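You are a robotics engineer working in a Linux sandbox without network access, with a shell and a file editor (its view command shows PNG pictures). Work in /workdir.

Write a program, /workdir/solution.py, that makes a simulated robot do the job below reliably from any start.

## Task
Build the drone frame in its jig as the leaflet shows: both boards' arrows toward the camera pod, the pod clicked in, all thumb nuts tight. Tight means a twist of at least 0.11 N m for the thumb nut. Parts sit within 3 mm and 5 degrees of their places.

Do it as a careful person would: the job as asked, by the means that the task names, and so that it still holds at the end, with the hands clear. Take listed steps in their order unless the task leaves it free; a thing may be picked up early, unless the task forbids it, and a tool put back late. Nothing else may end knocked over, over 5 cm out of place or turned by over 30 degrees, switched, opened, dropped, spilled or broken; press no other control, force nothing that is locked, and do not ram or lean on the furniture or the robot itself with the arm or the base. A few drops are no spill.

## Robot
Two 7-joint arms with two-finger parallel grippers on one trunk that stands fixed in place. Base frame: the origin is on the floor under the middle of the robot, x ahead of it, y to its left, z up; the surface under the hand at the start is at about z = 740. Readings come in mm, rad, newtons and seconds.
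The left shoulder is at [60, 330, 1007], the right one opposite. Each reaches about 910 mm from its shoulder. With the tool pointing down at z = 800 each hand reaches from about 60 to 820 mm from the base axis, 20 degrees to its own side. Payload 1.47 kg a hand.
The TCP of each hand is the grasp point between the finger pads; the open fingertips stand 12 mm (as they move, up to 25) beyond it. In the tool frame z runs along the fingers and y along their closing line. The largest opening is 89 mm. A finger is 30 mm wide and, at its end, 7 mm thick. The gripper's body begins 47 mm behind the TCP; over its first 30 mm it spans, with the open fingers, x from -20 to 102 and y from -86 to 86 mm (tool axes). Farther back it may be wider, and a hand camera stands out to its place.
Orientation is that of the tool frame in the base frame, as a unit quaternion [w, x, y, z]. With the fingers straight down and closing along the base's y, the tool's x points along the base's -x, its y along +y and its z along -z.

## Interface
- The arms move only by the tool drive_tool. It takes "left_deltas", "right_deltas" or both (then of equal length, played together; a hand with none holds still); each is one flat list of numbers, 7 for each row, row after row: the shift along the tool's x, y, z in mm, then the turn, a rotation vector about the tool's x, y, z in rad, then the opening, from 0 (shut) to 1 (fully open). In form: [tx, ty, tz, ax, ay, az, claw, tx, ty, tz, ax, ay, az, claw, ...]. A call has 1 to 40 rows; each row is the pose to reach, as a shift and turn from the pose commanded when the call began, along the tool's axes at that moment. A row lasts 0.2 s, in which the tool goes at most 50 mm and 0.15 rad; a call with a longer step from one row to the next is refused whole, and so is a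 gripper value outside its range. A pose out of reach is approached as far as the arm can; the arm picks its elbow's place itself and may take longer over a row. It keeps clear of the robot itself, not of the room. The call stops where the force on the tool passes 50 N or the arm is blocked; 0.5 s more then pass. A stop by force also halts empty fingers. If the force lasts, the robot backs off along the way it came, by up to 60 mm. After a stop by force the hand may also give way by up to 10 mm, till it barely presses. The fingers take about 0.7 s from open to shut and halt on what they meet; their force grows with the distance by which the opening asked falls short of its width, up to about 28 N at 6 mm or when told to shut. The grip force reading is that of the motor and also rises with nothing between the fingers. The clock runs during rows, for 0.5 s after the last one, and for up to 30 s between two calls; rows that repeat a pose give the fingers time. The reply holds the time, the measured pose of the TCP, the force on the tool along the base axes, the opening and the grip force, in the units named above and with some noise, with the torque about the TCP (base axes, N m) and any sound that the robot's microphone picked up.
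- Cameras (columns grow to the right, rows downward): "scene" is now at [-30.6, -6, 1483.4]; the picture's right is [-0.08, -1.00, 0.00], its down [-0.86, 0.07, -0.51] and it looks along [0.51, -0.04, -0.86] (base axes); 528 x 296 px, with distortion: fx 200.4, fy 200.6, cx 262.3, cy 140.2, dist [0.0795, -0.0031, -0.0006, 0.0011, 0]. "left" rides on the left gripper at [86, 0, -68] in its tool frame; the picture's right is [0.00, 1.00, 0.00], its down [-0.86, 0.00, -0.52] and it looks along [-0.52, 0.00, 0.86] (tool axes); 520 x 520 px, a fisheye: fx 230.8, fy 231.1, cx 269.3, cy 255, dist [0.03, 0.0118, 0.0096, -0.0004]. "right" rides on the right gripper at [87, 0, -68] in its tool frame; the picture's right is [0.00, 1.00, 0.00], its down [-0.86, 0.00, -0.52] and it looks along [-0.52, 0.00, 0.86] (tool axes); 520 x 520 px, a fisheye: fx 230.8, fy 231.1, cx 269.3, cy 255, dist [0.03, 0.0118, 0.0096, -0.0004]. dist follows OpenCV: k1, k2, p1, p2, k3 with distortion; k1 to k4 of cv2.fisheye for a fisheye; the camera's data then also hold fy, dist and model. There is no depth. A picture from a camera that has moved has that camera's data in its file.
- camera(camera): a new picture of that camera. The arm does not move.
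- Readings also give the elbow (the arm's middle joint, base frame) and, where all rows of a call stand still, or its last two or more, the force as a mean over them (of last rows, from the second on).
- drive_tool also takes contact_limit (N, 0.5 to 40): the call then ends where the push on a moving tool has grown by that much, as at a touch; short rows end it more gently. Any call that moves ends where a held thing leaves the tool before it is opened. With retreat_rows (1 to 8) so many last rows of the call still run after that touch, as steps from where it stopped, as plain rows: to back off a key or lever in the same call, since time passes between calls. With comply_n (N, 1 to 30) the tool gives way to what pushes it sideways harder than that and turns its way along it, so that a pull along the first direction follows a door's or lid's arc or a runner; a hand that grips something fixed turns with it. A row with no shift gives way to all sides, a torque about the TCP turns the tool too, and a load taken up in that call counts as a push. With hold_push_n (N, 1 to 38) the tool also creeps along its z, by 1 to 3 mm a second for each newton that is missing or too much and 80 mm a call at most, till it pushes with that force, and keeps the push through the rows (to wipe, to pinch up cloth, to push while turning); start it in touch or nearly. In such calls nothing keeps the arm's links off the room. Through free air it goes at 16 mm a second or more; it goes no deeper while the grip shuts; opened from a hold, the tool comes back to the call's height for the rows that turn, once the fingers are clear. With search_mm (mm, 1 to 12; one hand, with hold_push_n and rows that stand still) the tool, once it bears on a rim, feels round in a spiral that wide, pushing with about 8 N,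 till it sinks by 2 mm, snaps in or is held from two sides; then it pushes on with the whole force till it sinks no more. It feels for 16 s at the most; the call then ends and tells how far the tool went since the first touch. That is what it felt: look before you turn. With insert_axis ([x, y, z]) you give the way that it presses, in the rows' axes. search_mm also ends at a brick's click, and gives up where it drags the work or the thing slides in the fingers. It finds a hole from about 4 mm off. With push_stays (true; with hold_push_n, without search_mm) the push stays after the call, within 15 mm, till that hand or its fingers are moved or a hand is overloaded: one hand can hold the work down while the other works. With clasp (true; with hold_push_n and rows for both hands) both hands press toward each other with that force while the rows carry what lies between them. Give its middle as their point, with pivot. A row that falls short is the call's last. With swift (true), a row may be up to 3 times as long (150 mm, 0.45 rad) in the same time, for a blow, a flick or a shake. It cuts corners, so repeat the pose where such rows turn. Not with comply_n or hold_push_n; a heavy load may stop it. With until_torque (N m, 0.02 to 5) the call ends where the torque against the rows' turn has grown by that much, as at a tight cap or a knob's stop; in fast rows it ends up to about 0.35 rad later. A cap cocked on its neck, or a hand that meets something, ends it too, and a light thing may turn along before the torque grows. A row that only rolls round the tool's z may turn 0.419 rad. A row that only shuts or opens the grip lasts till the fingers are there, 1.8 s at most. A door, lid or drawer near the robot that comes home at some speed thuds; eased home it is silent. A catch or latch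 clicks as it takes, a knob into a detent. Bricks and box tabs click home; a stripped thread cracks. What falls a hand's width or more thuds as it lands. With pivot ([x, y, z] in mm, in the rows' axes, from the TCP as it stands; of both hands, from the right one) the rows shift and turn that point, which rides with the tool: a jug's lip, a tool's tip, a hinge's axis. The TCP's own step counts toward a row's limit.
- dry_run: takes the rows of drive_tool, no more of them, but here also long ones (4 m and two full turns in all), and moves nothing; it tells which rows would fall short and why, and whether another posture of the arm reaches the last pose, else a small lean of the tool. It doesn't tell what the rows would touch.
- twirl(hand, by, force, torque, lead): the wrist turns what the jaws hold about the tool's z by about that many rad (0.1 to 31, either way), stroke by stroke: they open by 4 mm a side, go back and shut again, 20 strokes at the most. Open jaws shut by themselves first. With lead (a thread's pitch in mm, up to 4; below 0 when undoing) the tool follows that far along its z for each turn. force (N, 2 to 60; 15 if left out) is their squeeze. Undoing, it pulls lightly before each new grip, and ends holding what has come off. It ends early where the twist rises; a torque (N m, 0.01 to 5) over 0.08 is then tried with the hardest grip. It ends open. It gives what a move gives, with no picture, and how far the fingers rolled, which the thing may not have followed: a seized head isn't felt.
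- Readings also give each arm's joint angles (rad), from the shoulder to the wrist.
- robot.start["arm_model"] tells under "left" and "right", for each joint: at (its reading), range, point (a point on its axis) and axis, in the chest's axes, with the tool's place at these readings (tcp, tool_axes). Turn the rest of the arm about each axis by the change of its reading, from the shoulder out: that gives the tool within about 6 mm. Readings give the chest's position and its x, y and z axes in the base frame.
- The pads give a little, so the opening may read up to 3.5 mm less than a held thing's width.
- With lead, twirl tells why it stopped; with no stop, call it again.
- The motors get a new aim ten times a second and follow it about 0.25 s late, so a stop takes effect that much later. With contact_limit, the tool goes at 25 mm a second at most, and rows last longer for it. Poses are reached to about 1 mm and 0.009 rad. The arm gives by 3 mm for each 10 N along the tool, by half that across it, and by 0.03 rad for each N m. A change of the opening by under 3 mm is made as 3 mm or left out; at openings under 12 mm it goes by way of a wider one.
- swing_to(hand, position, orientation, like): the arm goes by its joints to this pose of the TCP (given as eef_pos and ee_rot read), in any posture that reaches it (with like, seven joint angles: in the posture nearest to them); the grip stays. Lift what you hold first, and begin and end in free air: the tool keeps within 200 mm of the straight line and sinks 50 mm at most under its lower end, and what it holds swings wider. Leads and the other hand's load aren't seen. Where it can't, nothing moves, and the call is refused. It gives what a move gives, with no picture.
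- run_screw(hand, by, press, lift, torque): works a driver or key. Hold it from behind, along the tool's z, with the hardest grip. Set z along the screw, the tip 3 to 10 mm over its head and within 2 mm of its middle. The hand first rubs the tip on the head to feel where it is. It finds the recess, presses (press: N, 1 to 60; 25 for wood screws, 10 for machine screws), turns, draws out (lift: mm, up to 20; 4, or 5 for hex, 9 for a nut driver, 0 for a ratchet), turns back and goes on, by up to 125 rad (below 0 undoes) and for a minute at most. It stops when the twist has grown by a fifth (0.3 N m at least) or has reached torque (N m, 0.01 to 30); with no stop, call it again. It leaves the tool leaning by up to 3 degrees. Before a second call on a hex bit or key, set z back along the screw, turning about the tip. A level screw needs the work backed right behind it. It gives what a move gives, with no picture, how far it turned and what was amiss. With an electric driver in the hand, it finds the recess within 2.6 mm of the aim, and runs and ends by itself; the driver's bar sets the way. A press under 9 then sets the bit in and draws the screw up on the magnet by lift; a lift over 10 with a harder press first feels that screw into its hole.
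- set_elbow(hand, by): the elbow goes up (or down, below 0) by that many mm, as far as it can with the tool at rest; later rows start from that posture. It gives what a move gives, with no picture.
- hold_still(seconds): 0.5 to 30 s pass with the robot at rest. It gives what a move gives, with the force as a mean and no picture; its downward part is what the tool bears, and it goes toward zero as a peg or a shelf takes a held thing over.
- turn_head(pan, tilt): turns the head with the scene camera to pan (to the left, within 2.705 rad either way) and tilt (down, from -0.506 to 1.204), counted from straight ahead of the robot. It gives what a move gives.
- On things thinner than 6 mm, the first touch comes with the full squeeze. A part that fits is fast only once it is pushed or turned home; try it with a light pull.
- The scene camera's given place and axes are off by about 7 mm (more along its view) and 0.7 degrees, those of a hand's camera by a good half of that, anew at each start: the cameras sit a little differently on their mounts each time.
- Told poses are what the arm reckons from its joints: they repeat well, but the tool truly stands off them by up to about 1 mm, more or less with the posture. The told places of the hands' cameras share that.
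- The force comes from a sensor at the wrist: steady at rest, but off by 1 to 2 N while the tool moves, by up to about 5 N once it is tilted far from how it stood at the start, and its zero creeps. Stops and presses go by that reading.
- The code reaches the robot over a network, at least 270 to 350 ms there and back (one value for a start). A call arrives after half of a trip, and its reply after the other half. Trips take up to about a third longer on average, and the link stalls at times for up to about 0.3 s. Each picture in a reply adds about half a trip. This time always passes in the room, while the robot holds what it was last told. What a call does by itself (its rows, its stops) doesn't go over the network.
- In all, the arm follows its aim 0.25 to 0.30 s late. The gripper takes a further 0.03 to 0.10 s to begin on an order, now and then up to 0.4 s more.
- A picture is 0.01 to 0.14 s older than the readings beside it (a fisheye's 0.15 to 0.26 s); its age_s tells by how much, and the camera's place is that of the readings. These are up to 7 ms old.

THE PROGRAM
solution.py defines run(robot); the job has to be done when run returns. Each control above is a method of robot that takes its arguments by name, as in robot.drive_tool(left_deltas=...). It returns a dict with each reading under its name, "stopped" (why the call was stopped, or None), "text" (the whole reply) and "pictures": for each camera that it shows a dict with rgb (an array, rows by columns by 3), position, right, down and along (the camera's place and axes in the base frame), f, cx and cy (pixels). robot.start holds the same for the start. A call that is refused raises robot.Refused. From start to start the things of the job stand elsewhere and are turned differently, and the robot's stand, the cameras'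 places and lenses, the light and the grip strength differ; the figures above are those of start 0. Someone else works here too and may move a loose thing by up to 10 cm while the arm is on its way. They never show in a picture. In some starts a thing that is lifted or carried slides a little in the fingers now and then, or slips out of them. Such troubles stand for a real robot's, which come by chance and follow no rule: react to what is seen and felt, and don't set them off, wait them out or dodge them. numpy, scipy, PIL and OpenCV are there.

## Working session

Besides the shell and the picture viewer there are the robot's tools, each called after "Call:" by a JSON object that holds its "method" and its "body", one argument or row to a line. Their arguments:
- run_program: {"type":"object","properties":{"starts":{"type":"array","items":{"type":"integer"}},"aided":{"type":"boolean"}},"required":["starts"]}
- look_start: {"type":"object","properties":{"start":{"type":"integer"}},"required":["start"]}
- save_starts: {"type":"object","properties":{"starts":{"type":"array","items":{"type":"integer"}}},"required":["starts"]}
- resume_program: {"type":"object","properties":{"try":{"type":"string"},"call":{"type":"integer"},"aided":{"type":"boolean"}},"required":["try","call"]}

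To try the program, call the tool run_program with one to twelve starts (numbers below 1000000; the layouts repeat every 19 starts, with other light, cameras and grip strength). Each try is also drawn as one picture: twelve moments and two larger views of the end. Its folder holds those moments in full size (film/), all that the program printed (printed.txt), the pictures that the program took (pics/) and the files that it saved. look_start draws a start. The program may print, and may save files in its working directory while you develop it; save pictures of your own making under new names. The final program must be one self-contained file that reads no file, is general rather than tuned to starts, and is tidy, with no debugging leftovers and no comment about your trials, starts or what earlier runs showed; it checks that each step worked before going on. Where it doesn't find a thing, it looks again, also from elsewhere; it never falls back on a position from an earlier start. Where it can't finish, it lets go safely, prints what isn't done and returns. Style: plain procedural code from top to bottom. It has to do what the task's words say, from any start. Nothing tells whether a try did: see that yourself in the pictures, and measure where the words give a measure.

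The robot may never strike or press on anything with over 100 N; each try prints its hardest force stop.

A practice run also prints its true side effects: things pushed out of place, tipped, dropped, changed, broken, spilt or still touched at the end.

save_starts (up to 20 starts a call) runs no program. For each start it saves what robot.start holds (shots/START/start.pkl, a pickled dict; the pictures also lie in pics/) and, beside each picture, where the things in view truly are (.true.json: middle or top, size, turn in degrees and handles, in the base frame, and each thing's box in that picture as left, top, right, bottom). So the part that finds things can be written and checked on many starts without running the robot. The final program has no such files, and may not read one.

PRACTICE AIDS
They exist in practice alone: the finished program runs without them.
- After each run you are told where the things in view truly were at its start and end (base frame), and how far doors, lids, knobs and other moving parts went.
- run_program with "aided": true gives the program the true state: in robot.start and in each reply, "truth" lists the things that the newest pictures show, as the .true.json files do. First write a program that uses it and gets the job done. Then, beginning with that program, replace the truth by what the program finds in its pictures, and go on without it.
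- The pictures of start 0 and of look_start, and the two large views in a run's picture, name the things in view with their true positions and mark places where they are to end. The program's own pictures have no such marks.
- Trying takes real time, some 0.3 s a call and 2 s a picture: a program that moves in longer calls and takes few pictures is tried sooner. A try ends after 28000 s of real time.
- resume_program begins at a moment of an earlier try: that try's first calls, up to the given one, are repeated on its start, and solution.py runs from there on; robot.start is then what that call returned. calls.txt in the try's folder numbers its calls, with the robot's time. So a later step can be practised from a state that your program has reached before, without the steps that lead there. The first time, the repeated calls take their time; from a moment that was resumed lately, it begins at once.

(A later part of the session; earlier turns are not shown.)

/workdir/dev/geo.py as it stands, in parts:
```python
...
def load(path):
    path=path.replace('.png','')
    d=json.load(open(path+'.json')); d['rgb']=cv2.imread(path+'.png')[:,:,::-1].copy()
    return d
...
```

View /workdir/tmp/a.png

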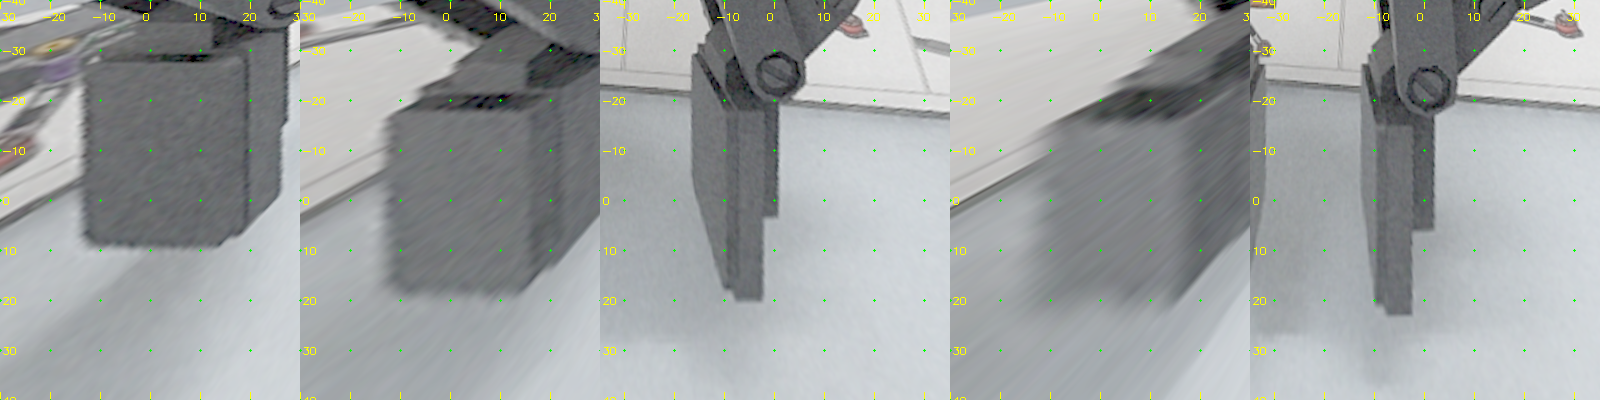

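```bash
cd /workdir; cat > dev/s1_head.py <<'E'
"""Builds the drone frame in its jig, in the order of the leaflet.

Lengths are mm, angles rad, poses 4 x 4 matrices in the base frame. A part's own frame has its
origin on its underside, z up; the jig's has its origin in the middle of the bottom plate's top
face, with x toward the pod.
"""
import cv2
import numpy as np
from scipy import ndimage
from scipy.optimize import least_squares
from scipy.spatial.transform import Rotation

HANDS = ("left", "right")
SIDE = {"left": 1.0, "right": -1.0}
DEG = np.pi / 180

STATE = {}


# ---------------------------------------------------------------- poses

def frame(place=(0, 0, 0), yaw=0.0):
    pose = np.eye(4)
    pose[:2, :2] = [[np.cos(yaw), -np.sin(yaw)], [np.sin(yaw), np.cos(yaw)]]
    pose[:3, 3] = place
    return pose


def twist(step):
    """The pose made by a shift and a rotation vector, given as six numbers."""
    pose = frame(step[:3])
    pose[:3, :3] = Rotation.from_rotvec(np.array(step[3:6], float)).as_matrix()
    return pose


def untwist(pose):
    return np.r_[pose[:3, 3], Rotation.from_matrix(pose[:3, :3]).as_rotvec()]


def inverse(pose):
    back = np.eye(4)
    back[:3, :3] = pose[:3, :3].T
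    back[:3, 3] = -pose[:3, :3].T @ pose[:3, 3]
    return back


def carry(pose, points):
    return np.asarray(points, float) @ pose[:3, :3].T + pose[:3, 3]


def shifted(pose, shift):
    return frame(shift) @ pose


def yaw_of(pose):
    return np.arctan2(pose[1, 0], pose[0, 0])


def tilt_of(pose):
    return np.arccos(min(1.0, abs(pose[2, 2])))


def wrap(angle):
    return (angle + np.pi) % (2 * np.pi) - np.pi


def unit(vectors):
    vectors = np.asarray(vectors, float)
    return vectors / (np.linalg.norm(vectors, axis=-1, keepdims=True) + 1e-12)


def apart(a, b):
    """The level distance between two places."""
    return np.hypot(a[0] - b[0], a[1] - b[1])


FLIP = np.diag([-1.0, 1.0, -1.0, 1.0])


def tool_at(place, yaw, pitch=0.0):
    """The tool pointing down with its camera looking toward yaw; pitch leans the fingers that way."""
    return frame(place, yaw) @ twist([0, 0, 0, 0, -pitch, 0]) @ FLIP
E
cat > dev/s2_shapes.py <<'E'


# ---------------------------------------------------------------- shapes of the kit

# What an edge is told by: weights of red, green and blue that give more inside than outside.
TONES = {
    "any": (0.33, 0.33, 0.33), "dark": (-0.33, -0.33, -0.33), "light": (0.33, 0.33, 0.33),
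    "blue": (-1.0, 0.0, 1.0), "orange": (1.0, -0.3, -0.7), "purple": (0.4, -1.0, 0.6),
    "yellow": (0.5, 0.5, -1.0), "red": (1.0, -0.6, -0.4), "green": (-0.5, 1.0, -0.5),
}
OUTER, INNER = 47.0, 21.57      # how far the long and the short bolts stand from the middle
DIAGONALS = np.pi / 4 + np.arange(4) * np.pi / 2


def polar(radius, angle):
    return np.stack([radius * np.cos(angle), radius * np.sin(angle)], -1)


def circle(radius, centre=(0, 0), count=32):
    return polar(radius, np.arange(count) * 2 * np.pi / count) + centre


def box(x0, x1, y0, y1):
    return np.array([[x0, y0], [x1, y0], [x1, y1], [x0, y1]], float)


def mirrored(half):
    """The closed outline whose half at y > 0 is given from front to rear."""
    half = np.array(half, float)
    return np.vstack([half, half[::-1] * [1, -1]])


def at_height(points, z):
    return np.c_[points, np.full(len(points), float(z))]


def turned(points, angle):
    return carry(frame(yaw=angle), at_height(points, 0))[:, :2]


def rim(outline, z, tone, depth=0.0, step=2.0, margin=0.0):
    """Points along a level outline (anticlockwise) that tops a wall of this depth."""
    ends = np.roll(outline, -1, 0)
    lengths = np.linalg.norm(ends - outline, axis=1)
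    total = np.r_[0, np.cumsum(lengths)]
    count = max(10, int(total[-1] / step))
    along = (np.arange(count) + 0.5) * total[-1] / count
    side = np.searchsorted(total, along) - 1
    keep = (along - total[side] >= margin) & (total[side + 1] - along >= margin)
    along, side = along[keep], side[keep]
    way = unit(ends - outline)[side]
    points = outline[side] + way * (along - total[side])[:, None]
    return {"point": at_height(points, z), "way": at_height(way, 0), "depth": depth, "tone": tone}


def drum(radius, z0, z1, centre=(0, 0)):
    return np.vstack([at_height(circle(radius, centre), z) for z in (z0, z1)])


def lobe(angle, start, end):
    """The outline of the ear of a plate round a long bolt, between two points on its flanks."""
    arc = polar(9.0, np.linspace(-np.pi / 2, np.pi / 2, 13)) + [OUTER, 0]
    return turned(np.vstack([[start, -9], arc, [end, 9]]), angle)


def corner(x, y, radius, start):
    return polar(radius, start + np.linspace(0, np.pi / 2, 5)) + [x, y]


def jig_shape():
    pads = [rim(turned(box(120, 150, -15, 15), a), 0, "blue", step=3, margin=2) for a in DIAGONALS]
    return {"rims": pads, "solids": []}


def bottom_shape():
    half = np.vstack([corner(103, 16, 5, 0), lobe(DIAGONALS[0], 38.7, 26.4), lobe(DIAGONALS[1], 26.4, 38.7),
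                      corner(-75, 16, 5, np.pi / 2)])
    outline = rim(mirrored(half), 0, "any", depth=3.0)
    free = (outline["point"][:, 0] > -53) & (outline["point"][:, 0] < 57)
    outline.update(point=outline["point"][free], way=outline["way"][free])
    return {"rims": [outline], "solids": []}


def arm_shape():
    """The origin lies at the inner hole, x runs out to the motor."""
    outline = rim(mirrored([(104, 6.4), (50, 6.6), (35, 7.5), (-4.5, 7.5), (-10.6, 0.01)]), 5, "any", depth=5.0, step=1.5)
    free = outline["point"][:, 0] < 98
    outline.update(point=outline["point"][free], way=outline["way"][free])
    holes = [rim(circle(1.75), 5, "any", step=1), rim(circle(2.25, (OUTER - INNER, 0)), 5, "any", step=1)]
    return {"rims": [outline] + holes, "solids": [(drum(14, 12.5, 24, (117.4, 0)), "red")]}


def middle_shape():
    outline = np.vstack([lobe(a, 26.4, 26.4) for a in DIAGONALS])
    holes = [rim(circle(2.25, polar(OUTER, a)), 3, "any", step=1) for a in DIAGONALS]
    return {"rims": [rim(outline, 3, "any", depth=3.0)] + holes, "solids": []}


def top_shape():
    half = np.vstack([lobe(DIAGONALS[0], 33.4, 26.4), lobe(DIAGONALS[1], 26.4, 38.7), corner(-74, 15, 6, np.pi / 2)])
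    holes = [rim(circle(2.25, polar(OUTER, a)), 3, "any", step=1) for a in DIAGONALS]
    return {"rims": [rim(mirrored(half), 3, "any", depth=3.0)] + holes, "solids": []}


def board_shape(ring_tone, arrow, chip, chip_tone, z):
    rims = [rim(mirrored(arrow), z, "light", step=1.2, margin=0.8), rim(box(-chip, chip, -chip, chip), z, chip_tone, margin=1)]
    rims += [rim(circle(1.85, polar(INNER, a)), 8, "dark", step=0.9) for a in DIAGONALS]
    return {"rims": rims, "solids": [(drum(3.6, 5, 8, polar(INNER, a)), ring_tone) for a in DIAGONALS]}


def pod_shape():
    half = np.array([(-28.5, 17, 1), (-28.5, 17.3, 4), (0, 17.3, 1), (20, 16.5, 1), (25.5, 13.5, 1), (28.3, 7, 1),
                     (20, 16.5, 7), (25, 13, 7), (27.5, 7, 7), (-25, 14, 22), (-17, 11.5, 31), (7, 11.5, 41),
                     (13.5, 15.5, 31.5), (14.5, 12, 33), (0, 16, 31)], float)
    return {"rims": [], "solids": [(np.vstack([half, half * [1, -1, 1]]), "orange")]}


SHAPES = {
    "jig": jig_shape(),
    "bottom plate": bottom_shape(),
    "motor arm": arm_shape(),
    "middle plate": middle_shape(),
    "speed controller": board_shape("blue", [(9.4, 0.01), (0, 7.4), (0, 2.8), (-9, 2.8)], 11.5, "red", 7.5),
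    "flight controller": board_shape("yellow", [(7, 0.01), (0, 5.7), (0, 2.1), (-6.8, 2.1)], 7.5, "dark", 6.5),
    "camera pod": pod_shape(),
    "spacer": {"rims": [rim(circle(2.3), 28, "dark", step=1)],
               "solids": [(drum(4.8, 0, 28), "purple"), (drum(5.5, 7, 21), "purple")]},
    "top plate": top_shape(),
    "thumb nut": {"rims": [rim(circle(2.0), 10, "dark", step=1)], "solids": [(drum(8, 0, 10), "yellow")]},
}
E
cat > dev/s3_vision.py <<'E'


# ---------------------------------------------------------------- pictures

MOUNT = np.eye(4)               # a hand's camera in its tool frame, as it is told
MOUNT[:3, :3] = [[0, -0.8563, -0.5165], [1, 0, 0], [0, -0.5165, 0.8563]]
MOUNT[:3, :3] = Rotation.from_matrix(MOUNT[:3, :3]).as_matrix()
MOUNT[:3, 3] = [86.55, 0, -68.0]


def tip_depth(width):
    """How far the fingertips stand beyond the TCP at this opening."""
    return np.interp(width, [0, 14, 27, 40, 54, 70, 89], [24.4, 24.9, 24.9, 24.0, 22.0, 18.3, 12.0])


def make_view(picture, hand, width):
    """A picture with its colours balanced on the white body of the gripper, and its camera."""
    rgb = np.asarray(picture["rgb"], np.float32)
    rows, columns = rgb.shape[:2]
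    white = np.median(rgb[int(0.88 * rows):int(0.95 * rows), int(0.4 * columns):int(0.6 * columns)], (0, 1)) + 1
    rgb = rgb * (white.mean() / white)
    level = np.percentile(rgb[int(0.15 * rows):int(0.6 * rows):4, int(0.2 * columns):int(0.8 * columns):4], 70)
    told = frame(picture["position"])
    told[:3, :3] = Rotation.from_matrix(np.array([picture["right"], picture["down"], picture["along"]]).T).as_matrix()
    return {"rgb": (rgb * (180 / max(level, 20))).astype(np.float32), "hand": hand, "width": width,
            "tool": told @ inverse(MOUNT), "eye": told @ STATE[hand]["mount error"],
            "f": np.array([picture["f"], picture.get("fy", picture["f"])]),
            "centre": np.array([picture["cx"], picture["cy"]]), "dist": np.array(picture["dist"], float)}


def lens(view, seen):
    """Pixels of points given in the camera's own axes."""
    off_axis = np.hypot(seen[..., 0], seen[..., 1]) + 1e-9
    angle = np.arctan2(off_axis, seen[..., 2])
    bent = angle * np.polyval(np.r_[view["dist"][::-1], 1], angle * angle)
    return seen[..., :2] * (bent / off_axis)[..., None] * view["f"] + view["centre"]


def project(view, points):
    return lens(view, carry(inverse(view["eye"]), points))


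def rays(view, pixels):
    flat = (np.asarray(pixels, float) - view["centre"]) / view["f"]
    bent = np.linalg.norm(flat, axis=-1) + 1e-9
    angle = bent
    for _ in range(10):
        angle = bent / np.polyval(np.r_[view["dist"][::-1], 1], angle * angle)
    seen = np.concatenate([flat * (np.sin(angle) / bent)[..., None], np.cos(angle)[..., None]], -1)
    return seen @ view["eye"][:3, :3].T


def on_level(view, pixels, z):
    way, origin = rays(view, pixels), view["eye"][:3, 3]
    return origin + way * ((z - origin[2]) / np.minimum(way[..., 2], -1e-3))[..., None]


def sample(image, pixels):
    pixels = np.asarray(pixels, np.float32)
    return cv2.remap(image, pixels[..., 0], pixels[..., 1], cv2.INTER_CUBIC)


def gripper_boxes(width):
    tip, half = tip_depth(width), width / 2
    boxes = [((-25, -110, -200), (46, 110, -44))]
    for sign in (1, -1):
        for x, y0, y1, z0, z1 in ((16, -0.3, 8.5, -44, tip - 1), (16, 0, 13, -44, tip - 17), (20, 2, 42, -60, tip - 38)):
            ys = sorted((sign * (half + y0), sign * (half + y1)))
            boxes.append(((-x, ys[0], z0), (x, ys[1], z1)))
    return np.array(boxes, float)


def in_sight(view, points, backdrop=False):
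    """Which points are in the picture and not behind the gripper; with backdrop, nor in front of it."""
    to_tool = inverse(view["tool"])
    origin = carry(to_tool, view["eye"][:3, 3])
    way = carry(to_tool, points) - origin
    way = np.where(np.abs(way) < 1e-6, 1e-6, way)
    seen = np.linalg.norm(project(view, points) - np.array(view["rgb"].shape[1::-1]) / 2, axis=-1) < 0.485 * len(view["rgb"])
    for low, high in gripper_boxes(view["width"]):
        first, second = (low - origin) / way, (high - origin) / way
        enter, leave = np.minimum(first, second).max(-1), np.maximum(first, second).min(-1)
        seen &= ~((enter < leave) & (leave > 0) & ((enter < 1.01) | backdrop))
    return seen


def top_view(view, centre, size, scale):
    """The picture laid out on a level square round centre: its colours, and the place of each pixel."""
    steps = (np.arange(int(size / scale)) - (int(size / scale) - 1) / 2) * scale
    places = np.stack(np.broadcast_arrays(centre[0] + steps[None], centre[1] + steps[:, None], centre[2]), -1)
    return sample(view["rgb"], project(view, places)), places


# ---------------------------------------------------------------- fitting a shape to edges

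def inside(hull, points):
    """How far 2D points lie within a convex anticlockwise outline."""
    way = unit(np.roll(hull, -1, 0) - hull)
    offset = points[:, None] - hull
    return (way[:, 0] * offset[..., 1] - way[:, 1] * offset[..., 0]).min(1)


def shape_edges(shape, eye):
    """The edges of a shape as seen from eye, in its own frame: points, directions, outward normals, tones."""
    pieces, hulls = [], []
    for line in shape["rims"]:
        point, out = line["point"].copy(), np.cross(line["way"], [0, 0, 1.0])
        point[np.sum(out * (eye - point), 1) > 0, 2] -= line["depth"]
        if eye[2] > line["point"][0, 2]:
            pieces.append((point, line["way"], out, line["tone"], None))
    for number, (corners, tone) in enumerate(shape["solids"]):
        middle = corners.mean(0)
        ahead = unit(middle - eye)
        across = unit(np.cross(ahead, [0.31, 0.57, 0.76]))
        axes = np.array([across, np.cross(ahead, across), ahead])
        seen = (corners - eye) @ axes.T
        flat = seen[:, :2] / seen[:, 2:] * np.linalg.norm(middle - eye)
        order = cv2.convexHull(flat.astype(np.float32), returnPoints=False)[:, 0]
        hulls.append((axes, np.linalg.norm(middle - eye), flat[order], middle))
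        start, end = corners[order], corners[np.roll(order, -1)]
        total = np.r_[0, np.cumsum(np.linalg.norm(flat[np.roll(order, -1)] - flat[order], axis=1))]
        along = np.arange(0.5, total[-1], 1.3)
        side = np.searchsorted(total, along) - 1
        way = (end - start)[side]
        point = start[side] + way * ((along - total[side]) / np.diff(total)[side])[:, None]
        out = unit(np.cross(way, point - eye))
        pieces.append((point, unit(way), out * np.sign(np.sum(out * (point - middle), 1))[:, None], tone, number))
    result = []
    for point, way, out, tone, own in pieces:
        keep = np.ones(len(point), bool)
        for number, (axes, distance, hull, middle) in enumerate(hulls):
            seen = (point - eye) @ axes.T
            if number != own and (own is not None or tone == "any"):
                keep &= inside(hull, seen[:, :2] / np.maximum(seen[:, 2:], 1) * distance) < -0.3
        result.append((point[keep], way[keep], out[keep], np.full(keep.sum(), tone, "U8")))
    return [np.concatenate(column) for column in zip(*result)]


def find_edges(view, shape, pose, reach):
    """For the visible edge points of a shape at pose: where the picture has that edge, within reach pixels."""
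    point, way, out, tone = shape_edges(shape, carry(inverse(pose), view["eye"][:3, 3]))
    keep = in_sight(view, carry(pose, point), tone == "any") & in_sight(view, carry(pose, point + 1.5 * out), tone == "any")
    point, way, out, tone = point[keep], way[keep], out[keep], tone[keep]
    pixel = project(view, carry(pose, point))
    tangent = unit(project(view, carry(pose, point + 0.1 * way)) - pixel)
    normal = tangent[:, ::-1] * [1, -1]
    normal *= np.sign(np.sum(normal * (project(view, carry(pose, point + 0.1 * out)) - pixel), 1))[:, None]
    if not len(point):
        return {"point": point, "pixel": pixel, "normal": normal, "found": np.zeros(0, bool), "tone": tone, "strength": np.zeros(0)}
    steps = np.arange(-reach - 2.5, reach + 2.6, 0.5)
    line = pixel[:, None] + steps[:, None] * normal[:, None]
    colours = sum(sample(view["rgb"], line + side * tangent[:, None]) for side in (-0.8, 0, 0.8)) / 3
    profile = np.einsum("nsc,nc->ns", colours, np.array([TONES[t] for t in tone]))
    fall = -ndimage.gaussian_filter1d(profile, 1.4, axis=1, order=1, mode="nearest")[:, 4:-4] * 5
    steps = steps[4:-4]
    fall = np.where((tone == "any")[:, None], np.abs(fall), fall)
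    peak = (fall[:, 1:-1] >= fall[:, :-2]) & (fall[:, 1:-1] > fall[:, 2:])
    merit = np.sqrt(np.maximum(fall[:, 1:-1], 0)) * peak / (1 + (steps[1:-1] / (1.2 * reach)) ** 2)
    rows, best = np.arange(len(point)), merit.argmax(1) + 1
    before, top, after = fall[rows, best - 1], fall[rows, best], fall[rows, best + 1]
    offset = steps[best] + np.clip(0.25 * (before - after) / np.minimum(before - 2 * top + after, -1e-6), -0.5, 0.5)
    return {"point": point, "pixel": pixel + offset[:, None] * normal, "normal": normal, "tone": tone,
            "found": (merit.max(1) > 0) & (top > 9), "strength": top}


def misfit(view, edges, pose):
    """How many pixels each edge point of a shape at pose lies off the edge found for it."""
    return np.sum((project(view, carry(pose, edges["point"])) - edges["pixel"]) * edges["normal"], 1)


def weighted_misfit(view, edges, pose):
    return misfit(view, edges, pose) * edges["found"] * np.clip(edges["strength"] / 30, 0.3, 1)


def robust_solve(residuals, start, spread, scale):
    """The numbers that make the residuals small, outliers aside, and stay near zero by their spread."""
    values, spread = np.array(start, float), np.array(spread, float)
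    free = np.flatnonzero(spread > 0)
    for _ in range(4):
        now = residuals(values)
        slopes = np.stack([(residuals(values + 1e-4 * np.eye(len(values))[i]) - now) / 1e-4 for i in free], 1)
        weight = 1 / (1 + (now / scale) ** 2) ** 2 / (scale + 0.3) ** 2
        normal = slopes.T @ (slopes * weight[:, None]) + np.diag(spread[free] ** -2)
        values[free] -= np.linalg.solve(normal, slopes.T @ (weight * now) + values[free] / spread[free] ** 2)
    return values


def agreement(views, shape, pose):
    """The share of the shape's visible edge points that lie on an edge in the pictures, and their number."""
    hits = []
    for view in views:
        edges = find_edges(view, shape, pose, 2.0)
        hits.append(edges["found"] & (np.abs(misfit(view, edges, pose)) < 0.9))
    hits = np.concatenate(hits)
    return hits.sum() / max(len(hits), 1), len(hits)


def fit(views, shape, guess, spread, reaches=(6, 4, 2.5, 1.5)):
    """The pose near guess at which the shape lies on the pictures' edges; spread is the doubt along its six axes."""
    step = np.zeros(6)
    for reach in reaches:
        edges = [find_edges(view, shape, guess @ twist(step), reach) for view in views]

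        def residuals(values):
            pose = guess @ twist(values)
            return np.concatenate([weighted_misfit(view, found, pose) for view, found in zip(views, edges)])

        step = robust_solve(residuals, step, spread, 0.5 * reach)
    return guess @ twist(step)
E
cat > dev/viz.py <<'E'
import cv2, numpy as np
def draw(L, view, items, crop=None, sc=3, reach=2.0):
    im=np.clip(view['rgb'],0,255).astype(np.uint8)[:,:,::-1]
    allp=[]
    im=cv2.resize(im,None,fx=sc,fy=sc,interpolation=cv2.INTER_CUBIC)
    for kind,pose in items:
        sh=L.SHAPES[kind] if isinstance(kind,str) else kind
        e=L.find_edges(view,sh,pose,reach)
        if not len(e['point']): continue
        p=L.project(view,L.carry(pose,e['point'])); m=np.abs(L.misfit(view,e,pose)); allp.append(p)
        for q,f,mm in zip(p,e['found'],m):
            cv2.circle(im,tuple(np.round((q+0.5)*sc-0.5).astype(int)),1,(0,255,0) if f and mm<0.9 else (0,0,255),-1)
    if crop and allp:
        p=np.vstack(allp); c=(p.min(0)+p.max(0))/2; c=np.clip(c,crop/2,520-crop/2)
        x,y=((c-crop/2)*sc).astype(int); im=im[y:y+int(crop*sc),x:x+int(crop*sc)]
    return im
def sheet(ims,cols,out,size=None):
    if size: ims=[cv2.resize(i,(size,size),interpolation=cv2.INTER_AREA) for i in ims]
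    H=max(i.shape[0] for i in ims); W=max(i.shape[1] for i in ims)
    ims=[np.pad(i,((0,H-i.shape[0]),(0,W-i.shape[1]),(0,0))) for i in ims]
    while len(ims)%cols: ims.append(ims[0]*0)
    cv2.imwrite(out,np.vstack([np.hstack(ims[i:i+cols]) for i in range(0,len(ims),cols)]))
E
cat dev/s1_head.py dev/s2_shapes.py dev/s3_vision.py > dev/lib.py
cat > dev/t1.py <<'E'
import sys,time; sys.path.insert(0,'dev')
import lib as L, numpy as np, geo, viz
from lib import *
np.set_printoptions(precision=2,suppress=True,linewidth=200)
xl=np.load('dev/cal_left0.npy'); xr=np.load('dev/cal_right0.npy')
for h,x in (('left',xl),('right',xr)): STATE[h]={'mount error':twist(np.r_[x[:3],x[3:6]/100])}
def V(run,i,h,w=88.7): return make_view(geo.load('runs/%s_start0/pics/%03d_%s'%(run,i,h)),h,w)
def show(n,T,vs,k): print(n,T[:3,3],np.degrees(yaw_of(T)).round(2),np.degrees(tilt_of(T)).round(2),agreement(vs,SHAPES[k],T))
if __name__=='__main__':
    S6=[3,3,3,.05,.05,.1]; ims=[]
    def T(k,vs,g,crop,sp=S6):
        t=time.time(); P=fit(vs,SHAPES[k],g,sp); show(k+' %.2fs'%(time.time()-t),P,vs,k); ims.append(viz.draw(L,vs[0],[(k,P)],crop,sc=400/crop)); return P
    vs=[V('004',i,'left') for i in (3,6,8,11,13,16,18)]
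    J=T('jig',vs,frame((429,0,753),np.pi/2),400); T('bottom plate',vs,J,160)
    T('motor arm',[V('004',32,'left'),V('004',35,'left'),V('003',21,'left')],frame((397,198,753),0),300)
    T('motor arm',[V('004',37,'left'),V('003',18,'left')][:1],frame((586-61*.292+2,238+61*.956,739.5),-73*DEG),300)
    T('middle plate',[V('004',25,'left'),V('004',30,'left'),V('003',18,'left')],frame((317,215,753),0),200)
    T('top plate',[V('003',18,'left'),V('004',27,'left'),V('004',30,'left')],frame((317,351,753),np.pi/2),220)
    vs=[V('005',i,'right') for i in (85,89,93,96,100,103,107,111)]
    T('speed controller',vs[:2]+[V('003',15,'right')],frame((319,-211,753.5),np.pi/2),100)
    T('flight controller',[V('003',15,'right'),V('004',57,'right'),V('004',45,'right')],frame((319,-293,753.5),np.pi/2),100)
    T('camera pod',vs,frame((386.8,-220.3,745.8),-67*DEG),110)
    T('camera pod',vs[5:]+vs[:5],frame((386.8,-220.3,745.8),-67*DEG),110)
    T('spacer',[V('004',64,'right'),V('003',4,'right'),V('003',8,'right')],frame((588,-168,740.5)),70,[3,3,3,0,0,0])
    T('thumb nut',vs[5:]+vs[:5],frame((421,-278,745.8)),60,[3,3,3,0,0,0])
    viz.sheet(ims,4,'tmp/a.png')
E
python3 dev/t1.py
```

```text
jig 0.08s [428.77  -0.21 752.49] 90.18 0.09 (np.float64(1.0), 617)
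bottom plate 0.09s [428.81  -0.22 752.82] 90.16 0.18 (np.float64(0.930952380952381), 1260)
motor arm 0.06s [397.39 197.54 754.48] 0.2 2.74 (np.float64(0.5333333333333333), 690)
motor arm 0.02s [571.47 300.   736.2 ] -73.19 3.75 (np.float64(0.731404958677686), 242)
middle plate 0.05s [317.16 215.06 753.25] 0.24 0.37 (np.float64(0.825136612021858), 732)
top plate 0.06s [316.85 351.05 752.89] 90.2 0.48 (np.float64(0.8484848484848485), 825)
speed controller 0.06s [ 318.66 -211.18  754.46] 89.97 0.38 (np.float64(0.9803600654664485), 611)
flight controller 0.06s [ 318.42 -293.28  754.32] 89.93 0.16 (np.float64(0.9024390243902439), 533)
camera pod 0.11s [ 386.27 -220.24  748.27] -68.78 1.33 (np.float64(0.5190343546889508), 1077)
camera pod 0.10s [ 386.27 -220.24  748.27] -68.78 1.33 (np.float64(0.5190343546889508), 1077)
spacer 0.03s [ 587.02 -168.8   741.63] 0.0 0.0 (np.float64(0.9578947368421052), 190)
thumb nut 0.06s [ 420.46 -278.21  747.08] 0.0 0.0 (np.float64(0.6794582392776524), 443)
```

View /workdir/tmp/a.png

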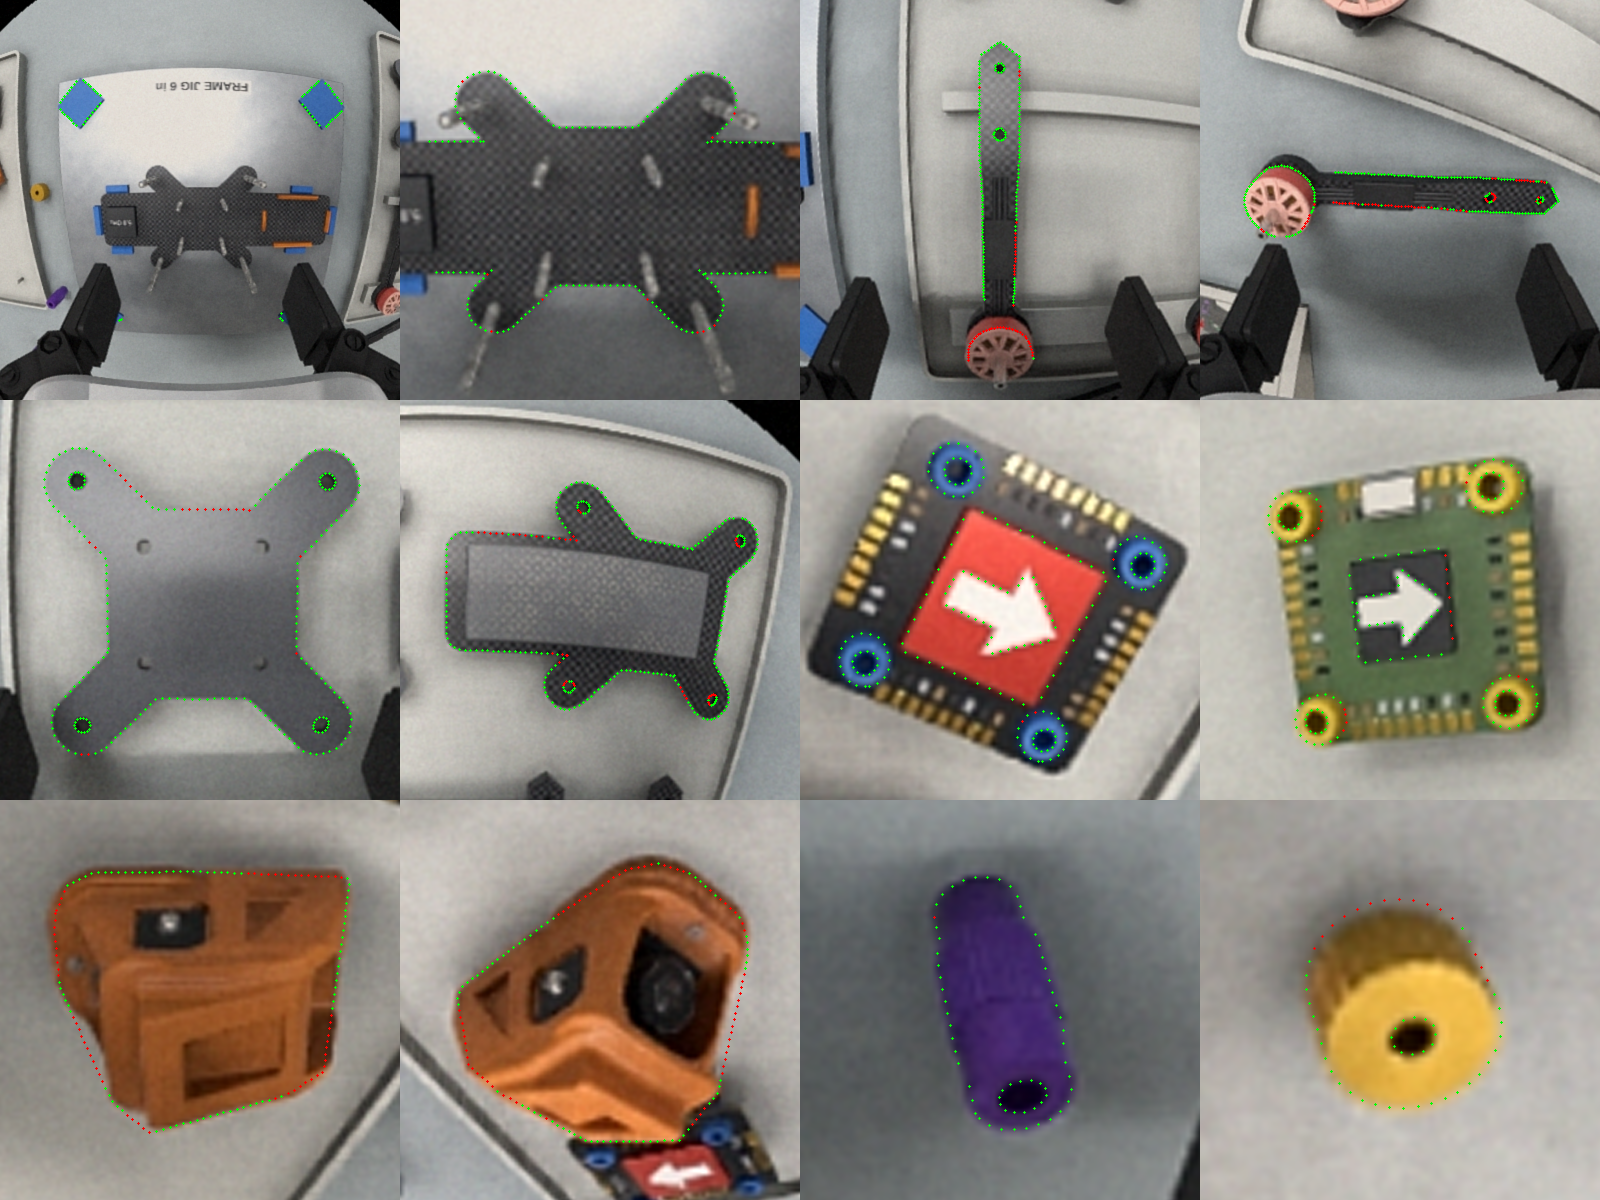

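```bash
cd /workdir; cat > dev/t2.py <<'E'
from t1 import *
from scipy.optimize import minimize
def cost(vs,sh,T):
    c=[]
    for v in vs:
        e=find_edges(v,sh,T,3.0); m=np.where(e['found'],misfit(v,e,T),3); c.append(np.log1p(m**2/0.25))
    return np.concatenate(c).mean()
def opt(vs,build,x0,T0,spread):
    x=np.array(x0,float)
    def f(x): return cost(vs,build(x[6:]),T0@twist(x[:6]*spread))
    x=np.r_[np.zeros(6),x]
    for it in range(2):
        r=minimize(f,x,method='Powell',options=dict(xtol=1e-2,ftol=1e-4,maxiter=4),bounds=[(a-2.5,a+2.5) for a in x]); x=r.x
    T=T0@twist(x[:6]*spread); print(round(r.fun,3),x[6:],T[:3,3],np.degrees(yaw_of(T)).round(2),np.degrees(tilt_of(T)).round(2)); return x[6:],T
if __name__=='__main__':
    vs=[V('004',32,'left'),V('004',35,'left'),V('003',21,'left'),V('003',18,'left'),V('003',8,'right')][:4]
    bar=dict(SHAPES['motor arm']); 
    T=fit(vs,dict(rims=bar['rims'],solids=[]),frame((397,198,753),0),[3,3,3,.005,.005,.1]); print(T[:3,3],np.degrees(yaw_of(T)),agreement(vs,dict(rims=bar['rims'],solids=[]),T))
    opt(vs,lambda x:dict(rims=[],solids=[(drum(x[0],x[1],x[2],(x[3],0)),'red')]),[14,14,24,117.4],T,np.zeros(6))
    def arm(x):
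        o=rim(mirrored([(98, x[0]),(60,x[1]), (45, x[2]), (35, x[3]), (x[4], x[3]), (x[5], 0.01)]), x[6], "any", depth=x[6], step=1.5); k=o['point'][:,0]<97; o.update(point=o['point'][k],way=o['way'][k])
        return dict(rims=[o,rim(circle(x[7]), x[6], "any", step=1), rim(circle(x[8], (OUTER - INNER, 0)), x[6], "any", step=1)],solids=[])
    opt(vs,arm,[6.4,6.5,6.8,7.5,-4.5,-10.6,5,1.75,2.25],T,np.array([.3,.3,.3,0,0,.003]))
    vs=[V('005',i,'right') for i in (85,89,93,96,100,103,107,111)]
    nut=lambda x:dict(rims=[rim(circle(x[2]),x[1],'dark',step=1)],solids=[(drum(x[0],0,x[1]),'yellow')])
    opt(vs,nut,[8,10,2],frame((420.5,-278.2,747)),np.array([1,1,1,0,0,0]))
    opt(vs[:5]+[V('004',49,'right'),V('004',53,'right')],nut,[8,10,2],frame((405.5,-146.3,741.5)),np.array([1,1,1,0,0,0]))
    sp=lambda x:dict(rims=[rim(circle(x[0]),x[1],'dark',step=1)],solids=[(drum(x[2],0,x[1]),'purple'),(drum(x[3],x[4],x[1]-x[4]),'purple')])
    opt([V('004',64,'right'),V('003',4,'right'),V('003',8,'right'),V('004',85,'right')],sp,[2.3,28,4.8,5.5,7],frame((587,-168.8,741.6)),np.array([1,1,1,0,0,0]))
E
cd dev; sed -i "s#'runs/#'/workdir/runs/#; s#'dev/cal#'/workdir/dev/cal#g; s#'tmp/a#'/workdir/tmp/a#" t1.py; time python3 t2.py
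```

```text
[397.39 197.81 754.25] 0.0526198805726654 (np.float64(0.6878612716763006), 692)
1.339 [ 14.82  11.84  20.81 113.18] [397.39 197.81 754.25] 0.05 0.16
0.959 [  6.52   7.27   6.64   7.56  -3.77 -10.82   5.75   1.65   2.25] [397.27 197.77 753.65] 0.23 0.16
0.62 [7.7  8.97 1.91] [ 420.47 -278.16  748.2 ] 0.0 0.0
0.41 [7.75 8.94 1.98] [ 405.87 -146.14  742.55] 0.0 0.0
0.583 [ 2.24 27.72  4.98  5.11  8.09] [ 587.31 -168.65  741.38] 0.0 0.0
real	0m32.515s
user	0m32.604s
sys	0m0.073s
```

```bash
cd /workdir; python3 - <<'E'
import re
s=open('dev/s2_shapes.py').read()
s=s.replace('''rim(mirrored([(104, 6.4), (50, 6.6), (35, 7.5), (-4.5, 7.5), (-10.6, 0.01)]), 5, "any", depth=5.0, step=1.5)''','''rim(mirrored([(104, 6.4), (50, 6.6), (35, 7.5), (-4, 7.5), (-10.8, 0.01)]), 6, "any", depth=6.0, step=1.5)''')
s=s.replace('''[rim(circle(1.75), 5, "any", step=1), rim(circle(2.25, (OUTER - INNER, 0)), 5, "any", step=1)]''','''[rim(circle(1.75), 6, "any", step=1), rim(circle(2.25, (OUTER - INNER, 0)), 6, "any", step=1)]''')
s=s.replace('drum(14, 12.5, 24, (117.4, 0))','drum(14.3, 13, 22.5, (113.43, 0))')
s=s.replace('''[rim(circle(2.0), 10, "dark", step=1)], "solids": [(drum(8, 0, 10), "yellow")]''','''[rim(circle(2.0), 10.5, "dark", step=1)], "solids": [(drum(7.75, 1.5, 10.5), "yellow")]''')
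s=s.replace('''[(drum(4.8, 0, 28), "purple"), (drum(5.5, 7, 21), "purple")]''','''[(drum(4.85, 0, 28), "purple"), (drum(5.25, 8, 20), "purple")]''')
open('dev/s2_shapes.py','w').write(s)
s=open('dev/s3_vision.py').read()
s=s.replace('def make_view(picture, hand, width):','def make_view(picture, hand, place, width):')
s=s.replace('''    told = frame(picture["position"])
    told[:3, :3] = Rotation.from_matrix(np.array([picture["right"], picture["down"], picture["along"]]).T).as_matrix()
''','''    tool = frame(place)
    axes = Rotation.from_matrix(np.array([picture["right"], picture["down"], picture["along"]]).T).as_matrix()
    tool[:3, :3] = axes @ MOUNT[:3, :3].T
''')
s=s.replace('''"tool": told @ inverse(MOUNT), "eye": told @ STATE[hand]["mount error"],''','''"tool": tool, "eye": tool @ STATE[hand]["mount"],''')
open('dev/s3_vision.py','w').write(s)
E
cat > dev/s4_motion.py <<'E'


# ---------------------------------------------------------------- moving

OPEN = 88.7                     # the largest opening


def begin(robot):
    STATE.clear()
    STATE.update(robot=robot, reading=robot.start)
    for hand in HANDS:
        STATE[hand] = {"aim": tool_pose(hand), "opening": min(OPEN, width_of(hand)), "mount": MOUNT.copy()}


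def call(name, **arguments):
    STATE["reading"] = getattr(STATE["robot"], name)(**arguments)
    return STATE["reading"]


def tool_pose(hand):
    w, x, y, z = STATE["reading"][hand + "_ee_rot"]
    pose = frame(STATE["reading"][hand + "_eef_pos"])
    pose[:3, :3] = Rotation.from_quat([x, y, z, w]).as_matrix()
    return pose


def width_of(hand):
    return STATE["reading"][hand + "_gripper_width"]


def force_on(hand):
    return np.array(STATE["reading"][hand + "_contact_force"], float)


def rows_for(start, path, opening):
    back = inverse(start)
    return [float(value) for pose in path for value in (*untwist(back @ pose), np.clip(opening / OPEN, 0, 1))]


def drive(hand, path, opening=None, **options):
    """Plays poses as the rows of one call. True if they ran to the end."""
    arm = STATE[hand]
    arm["opening"] = arm["opening"] if opening is None else opening
    start = arm["aim"]
    reply = call("drive_tool", **{hand + "_deltas": rows_for(start, path, arm["opening"])}, **options)
    arm["aim"] = path[-1]
    if reply["stopped"] or "hold_push_n" in options or "comply_n" in options:
        arm["aim"] = tool_pose(hand)
    return not reply["stopped"]


def line(start, end, step):
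    """Poses from start to end, the short way round, at most step mm apart."""
    turn = untwist(inverse(start) @ end)[3:]
    count = int(max(1, np.ceil(np.linalg.norm(end[:3, 3] - start[:3, 3]) / step), np.ceil(np.linalg.norm(turn) / 0.14)))
    path = [start @ twist(np.r_[0, 0, 0, turn * i / count]) for i in range(1, count + 1)]
    for i, pose in enumerate(path):
        pose[:3, 3] = start[:3, 3] + (end[:3, 3] - start[:3, 3]) * (i + 1) / count
    return path


def go(hand, target, opening=None, step=45.0, rest=0, **options):
    path = line(STATE[hand]["aim"], target, step) + [target] * rest
    return all(drive(hand, path[i:i + 40], opening, **options) for i in range(0, len(path), 40))


def settle(hand, target, within=0.3, tries=4):
    """Trims the aim until the tool reads as standing at target."""
    for _ in range(tries):
        now = tool_pose(hand)
        off = untwist(inverse(now) @ target)
        if np.linalg.norm(off[:3]) < within and np.linalg.norm(off[3:]) < 0.004:
            break
        STATE[hand]["aim"] = now
        go(hand, target, rest=2)


def look(hand):
    call("hold_still", seconds=0.5)
    picture = STATE["robot"].camera(camera=hand)["pictures"][hand]
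    return make_view(picture, hand, tool_pose(hand)[:3, 3], width_of(hand))
E
cat > dev/log.py <<'E'


import pickle as _pickle, time as _time
np.set_printoptions(precision=2, suppress=True, linewidth=200)
_LOG = []
class _Logged:
    def __init__(self, robot):
        self._r = robot; self.start = robot.start; self.Refused = robot.Refused; self.n = 0
    def __getattr__(self, name):
        def f(**kw):
            import sys
            fr = sys._getframe(1); stack = []
            while fr is not None and len(stack) < 9:
                stack.append(fr.f_code.co_name); fr = fr.f_back
            try:
                r = getattr(self._r, name)(**kw)
            except self._r.Refused as e:
                _LOG.append(dict(name=name, kw=kw, refused=str(e), stack=stack)); raise
            self.n += 1
            e = dict(name=name, kw=kw, stack=stack, n=self.n, reply={k: v for k, v in r.items() if k != 'pictures'})
            if name == 'camera':
                h = kw['camera']; p = dict(r['pictures'][h])
                p['png'] = cv2.imencode('.png', np.ascontiguousarray(p.pop('rgb')), [cv2.IMWRITE_PNG_COMPRESSION, 1])[1]
                e['picture'] = p
                if h in STATE:
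                    e['place'] = tool_pose(h)[:3, 3]; e['width'] = width_of(h); e['mount'] = STATE[h]['mount'].copy()
                    e['jig'] = STATE[h].get('jig')
            _LOG.append(e)
            return r
        return f
def note(*a):
    r = STATE.get('robot')
    print('[%s %.0fs]' % (getattr(r, 'n', '?'), STATE['reading'].get('t', 0)), *[np.round(x, 2) if isinstance(x, (float, np.floating, np.ndarray)) else x for x in a])
def keep(**kw):
    _LOG.append(dict(name='keep', n=STATE['robot'].n, **kw))
def pp(T):
    return '(%.1f %.1f %.1f | %.1f t%.1f)' % (*T[:3, 3], np.degrees(yaw_of(T)), np.degrees(tilt_of(T)))
_run = run
def run(robot):
    t = _time.time()
    try:
        _run(_Logged(robot))
    finally:
        _pickle.dump(_LOG, open('log.pkl', 'wb'))
        print('real %.0f s' % (_time.time() - t))
E
cat > dev/exp_common.py <<'E'


def setup0(robot):
    begin(robot)
    STATE['left']['mount'] = MOUNT @ twist([-1.936, 3.015, -0.365, .00196, .00643, -.00352])
    STATE['right']['mount'] = MOUNT @ twist([3.292, -2.504, 7.12, -.00305, -.00335, .00205])
def rep(h, tag='', ref=None):
    r = STATE['reading']; T = tool_pose(h)
    note(tag, 'pos', T[:3, 3] if ref is None else T[:3, 3] - ref[:3, 3], 'rot', 1000 * untwist(T @ inverse(ref))[3:] if ref is not None else '', 'F', r[h + '_contact_force'], 'M', r[h + '_ft_torque'], 'w', width_of(h), 'g', r[h + '_grip_force'], '|', r['stopped'] or '', '|', r['text'].split('head pan')[-1].split('\n', 1)[-1].replace('\n', ' / ')[:400] if '\n' in r['text'].split('head pan')[-1] else '')
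def turn_to(h, target, via_yaw=None, **kw):
    if via_yaw is not None:
        mid = tool_at((STATE[h]['aim'][:3, 3] + target[:3, 3]) / 2, via_yaw); go(h, mid, **kw)
    go(h, target, **kw)
def pick0(h, kind, guess, grip, opening, squeeze, spread=(3, 3, 3, .01, .01, .1)):
    g = guess @ grip
    go(h, shifted(g, (0, 0, 90)), opening=60); v1 = look(h)
    go(h, shifted(g, (0, 0, 45))); v2 = look(h)
    P = fit([v1, v2], SHAPES[kind], guess, spread); note(kind, pp(P), agreement([v1, v2], SHAPES[kind], P))
    P = frame(P[:3, 3], yaw_of(P))
    g = P @ grip
    go(h, shifted(g, (0, 0, 15)), opening=opening, rest=2); settle(h, shifted(g, (0, 0, 15)))
    go(h, g, step=5, contact_limit=6, rest=1); rep(h, 'down', g)
    go(h, STATE[h]['aim'], opening=squeeze, rest=2); rep(h, 'shut', g)
    held = inverse(tool_pose(h)) @ P
    go(h, shifted(g, (0, 0, 20)), step=10); go(h, shifted(g, (0, 0, 90)), step=30); rep(h, 'up', g)
    v = look(h)
    H = fit([v], SHAPES[kind], v['tool'] @ held, [1, 1, .3, .005, .01, .02])
    note('in hand', untwist(inverse(v['tool'] @ held) @ H) * [1, 1, 1, 1e3, 1e3, 1e3], agreement([v], SHAPES[kind], H))
    return inverse(v['tool']) @ H
def rehold(h, kind, held):
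    v = look(h)
    H = fit([v], SHAPES[kind], v['tool'] @ held, [1, 1, .3, .005, .01, .02])
    J = fit([v], SHAPES['jig'], STATE[h]['jig'], [1, 1, .2, 0, 0, .01])
    note('in hand', untwist(inverse(v['tool'] @ held) @ H) * [1, 1, 1, 1e3, 1e3, 1e3], agreement([v], SHAPES[kind], H), 'jig', pp(J))
    return inverse(v['tool']) @ H
def jig0(h, yaws):
    vs = []
    for yaw in yaws:
        go(h, tool_at((430, 0, 850), yaw * DEG)); vs.append(look(h))
    J = fit(vs, SHAPES['jig'], frame((430, 0, 753), np.pi / 2), [3, 3, 3, 0, 0, .05])
    B = fit(vs, SHAPES['bottom plate'], J, [3, 3, 0, 0, 0, .05])
    note('jig', pp(J), pp(B)); STATE[h]['jig'] = J
    return J
E
cat > dev/exp.py <<'E'
def run(robot):
    setup0(robot)
    go('right', tool_at((400, -420, 950), 0))
    h = 'left'
    J = jig0(h, (0, 90))
    go(h, tool_at((450, 150, 880), 20 * DEG))
    grip = tool_at((72, 0, 0.8 + tip_depth(13)), 0)
    held = pick0(h, 'motor arm', frame((398, 198, 753), 0), grip, 26, 0)
    note(robot.dry_run(left_deltas=rows_for(STATE[h]['aim'], [tool_at((500, -60, 870), -50 * DEG), tool_at((900, -60, 870), -50 * DEG)], 0)))
    seat = J @ frame((0, 0, 0), -45 * DEG) @ frame((INNER, 0, 0))
    goal = seat @ inverse(held)
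    go(h, shifted(goal, (0, 0, 90)), step=30); go(h, shifted(goal, (0, 0, 58)), step=20)
    held = rehold(h, 'motor arm', held); goal = seat @ inverse(held)
    for off in [(0, 0), (0.7, 0), (1.4, 0), (0, -1.4), (2.2, 0), (0, 3.5)]:
        top = shifted(goal, (*off, 54)); go(h, top, rest=2); settle(h, top); rep(h, 'over %s' % (off,), goal)
        go(h, shifted(STATE[h]['aim'], (0, 0, -14)), step=2, contact_limit=10); rep(h, '  in', goal)
        call('hold_still', seconds=0.5); rep(h, '  still', goal)
        go(h, shifted(STATE[h]['aim'], (0, 0, goal[2, 3] + 55 - STATE[h]['aim'][2, 3])), step=5)
    held = rehold(h, 'motor arm', held); goal = seat @ inverse(held)
    top = shifted(goal, (0, 0, 54)); go(h, top, rest=2); settle(h, top); rep(h, 'over', goal)
    for z in (44, 34, 28, 20, 10, 3, -2):
        go(h, shifted(STATE[h]['aim'], (0, 0, goal[2, 3] + z - STATE[h]['aim'][2, 3])), step=3, contact_limit=10); rep(h, '  z%d' % z, goal)
    look(h)
    go(h, STATE[h]['aim'], opening=26, rest=1); rep(h, 'open', goal)
    go(h, shifted(goal, (0, 0, 70)), step=20)
    v = look(h); P = fit([v], SHAPES['motor arm'], seat, [2, 2, 2, .01, .03, .05]); note(untwist(inverse(seat) @ P), agreement([v], SHAPES['motor arm'], P))
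E
cat > dev/mkexp.sh <<'E'
cd /workdir; cat dev/s1_head.py dev/s2_shapes.py dev/s3_vision.py dev/s4_motion.py > dev/lib.py; cat dev/lib.py dev/exp_common.py dev/exp.py dev/log.py > solution.py
E
sh dev/mkexp.sh
```

```text
(no output)
```

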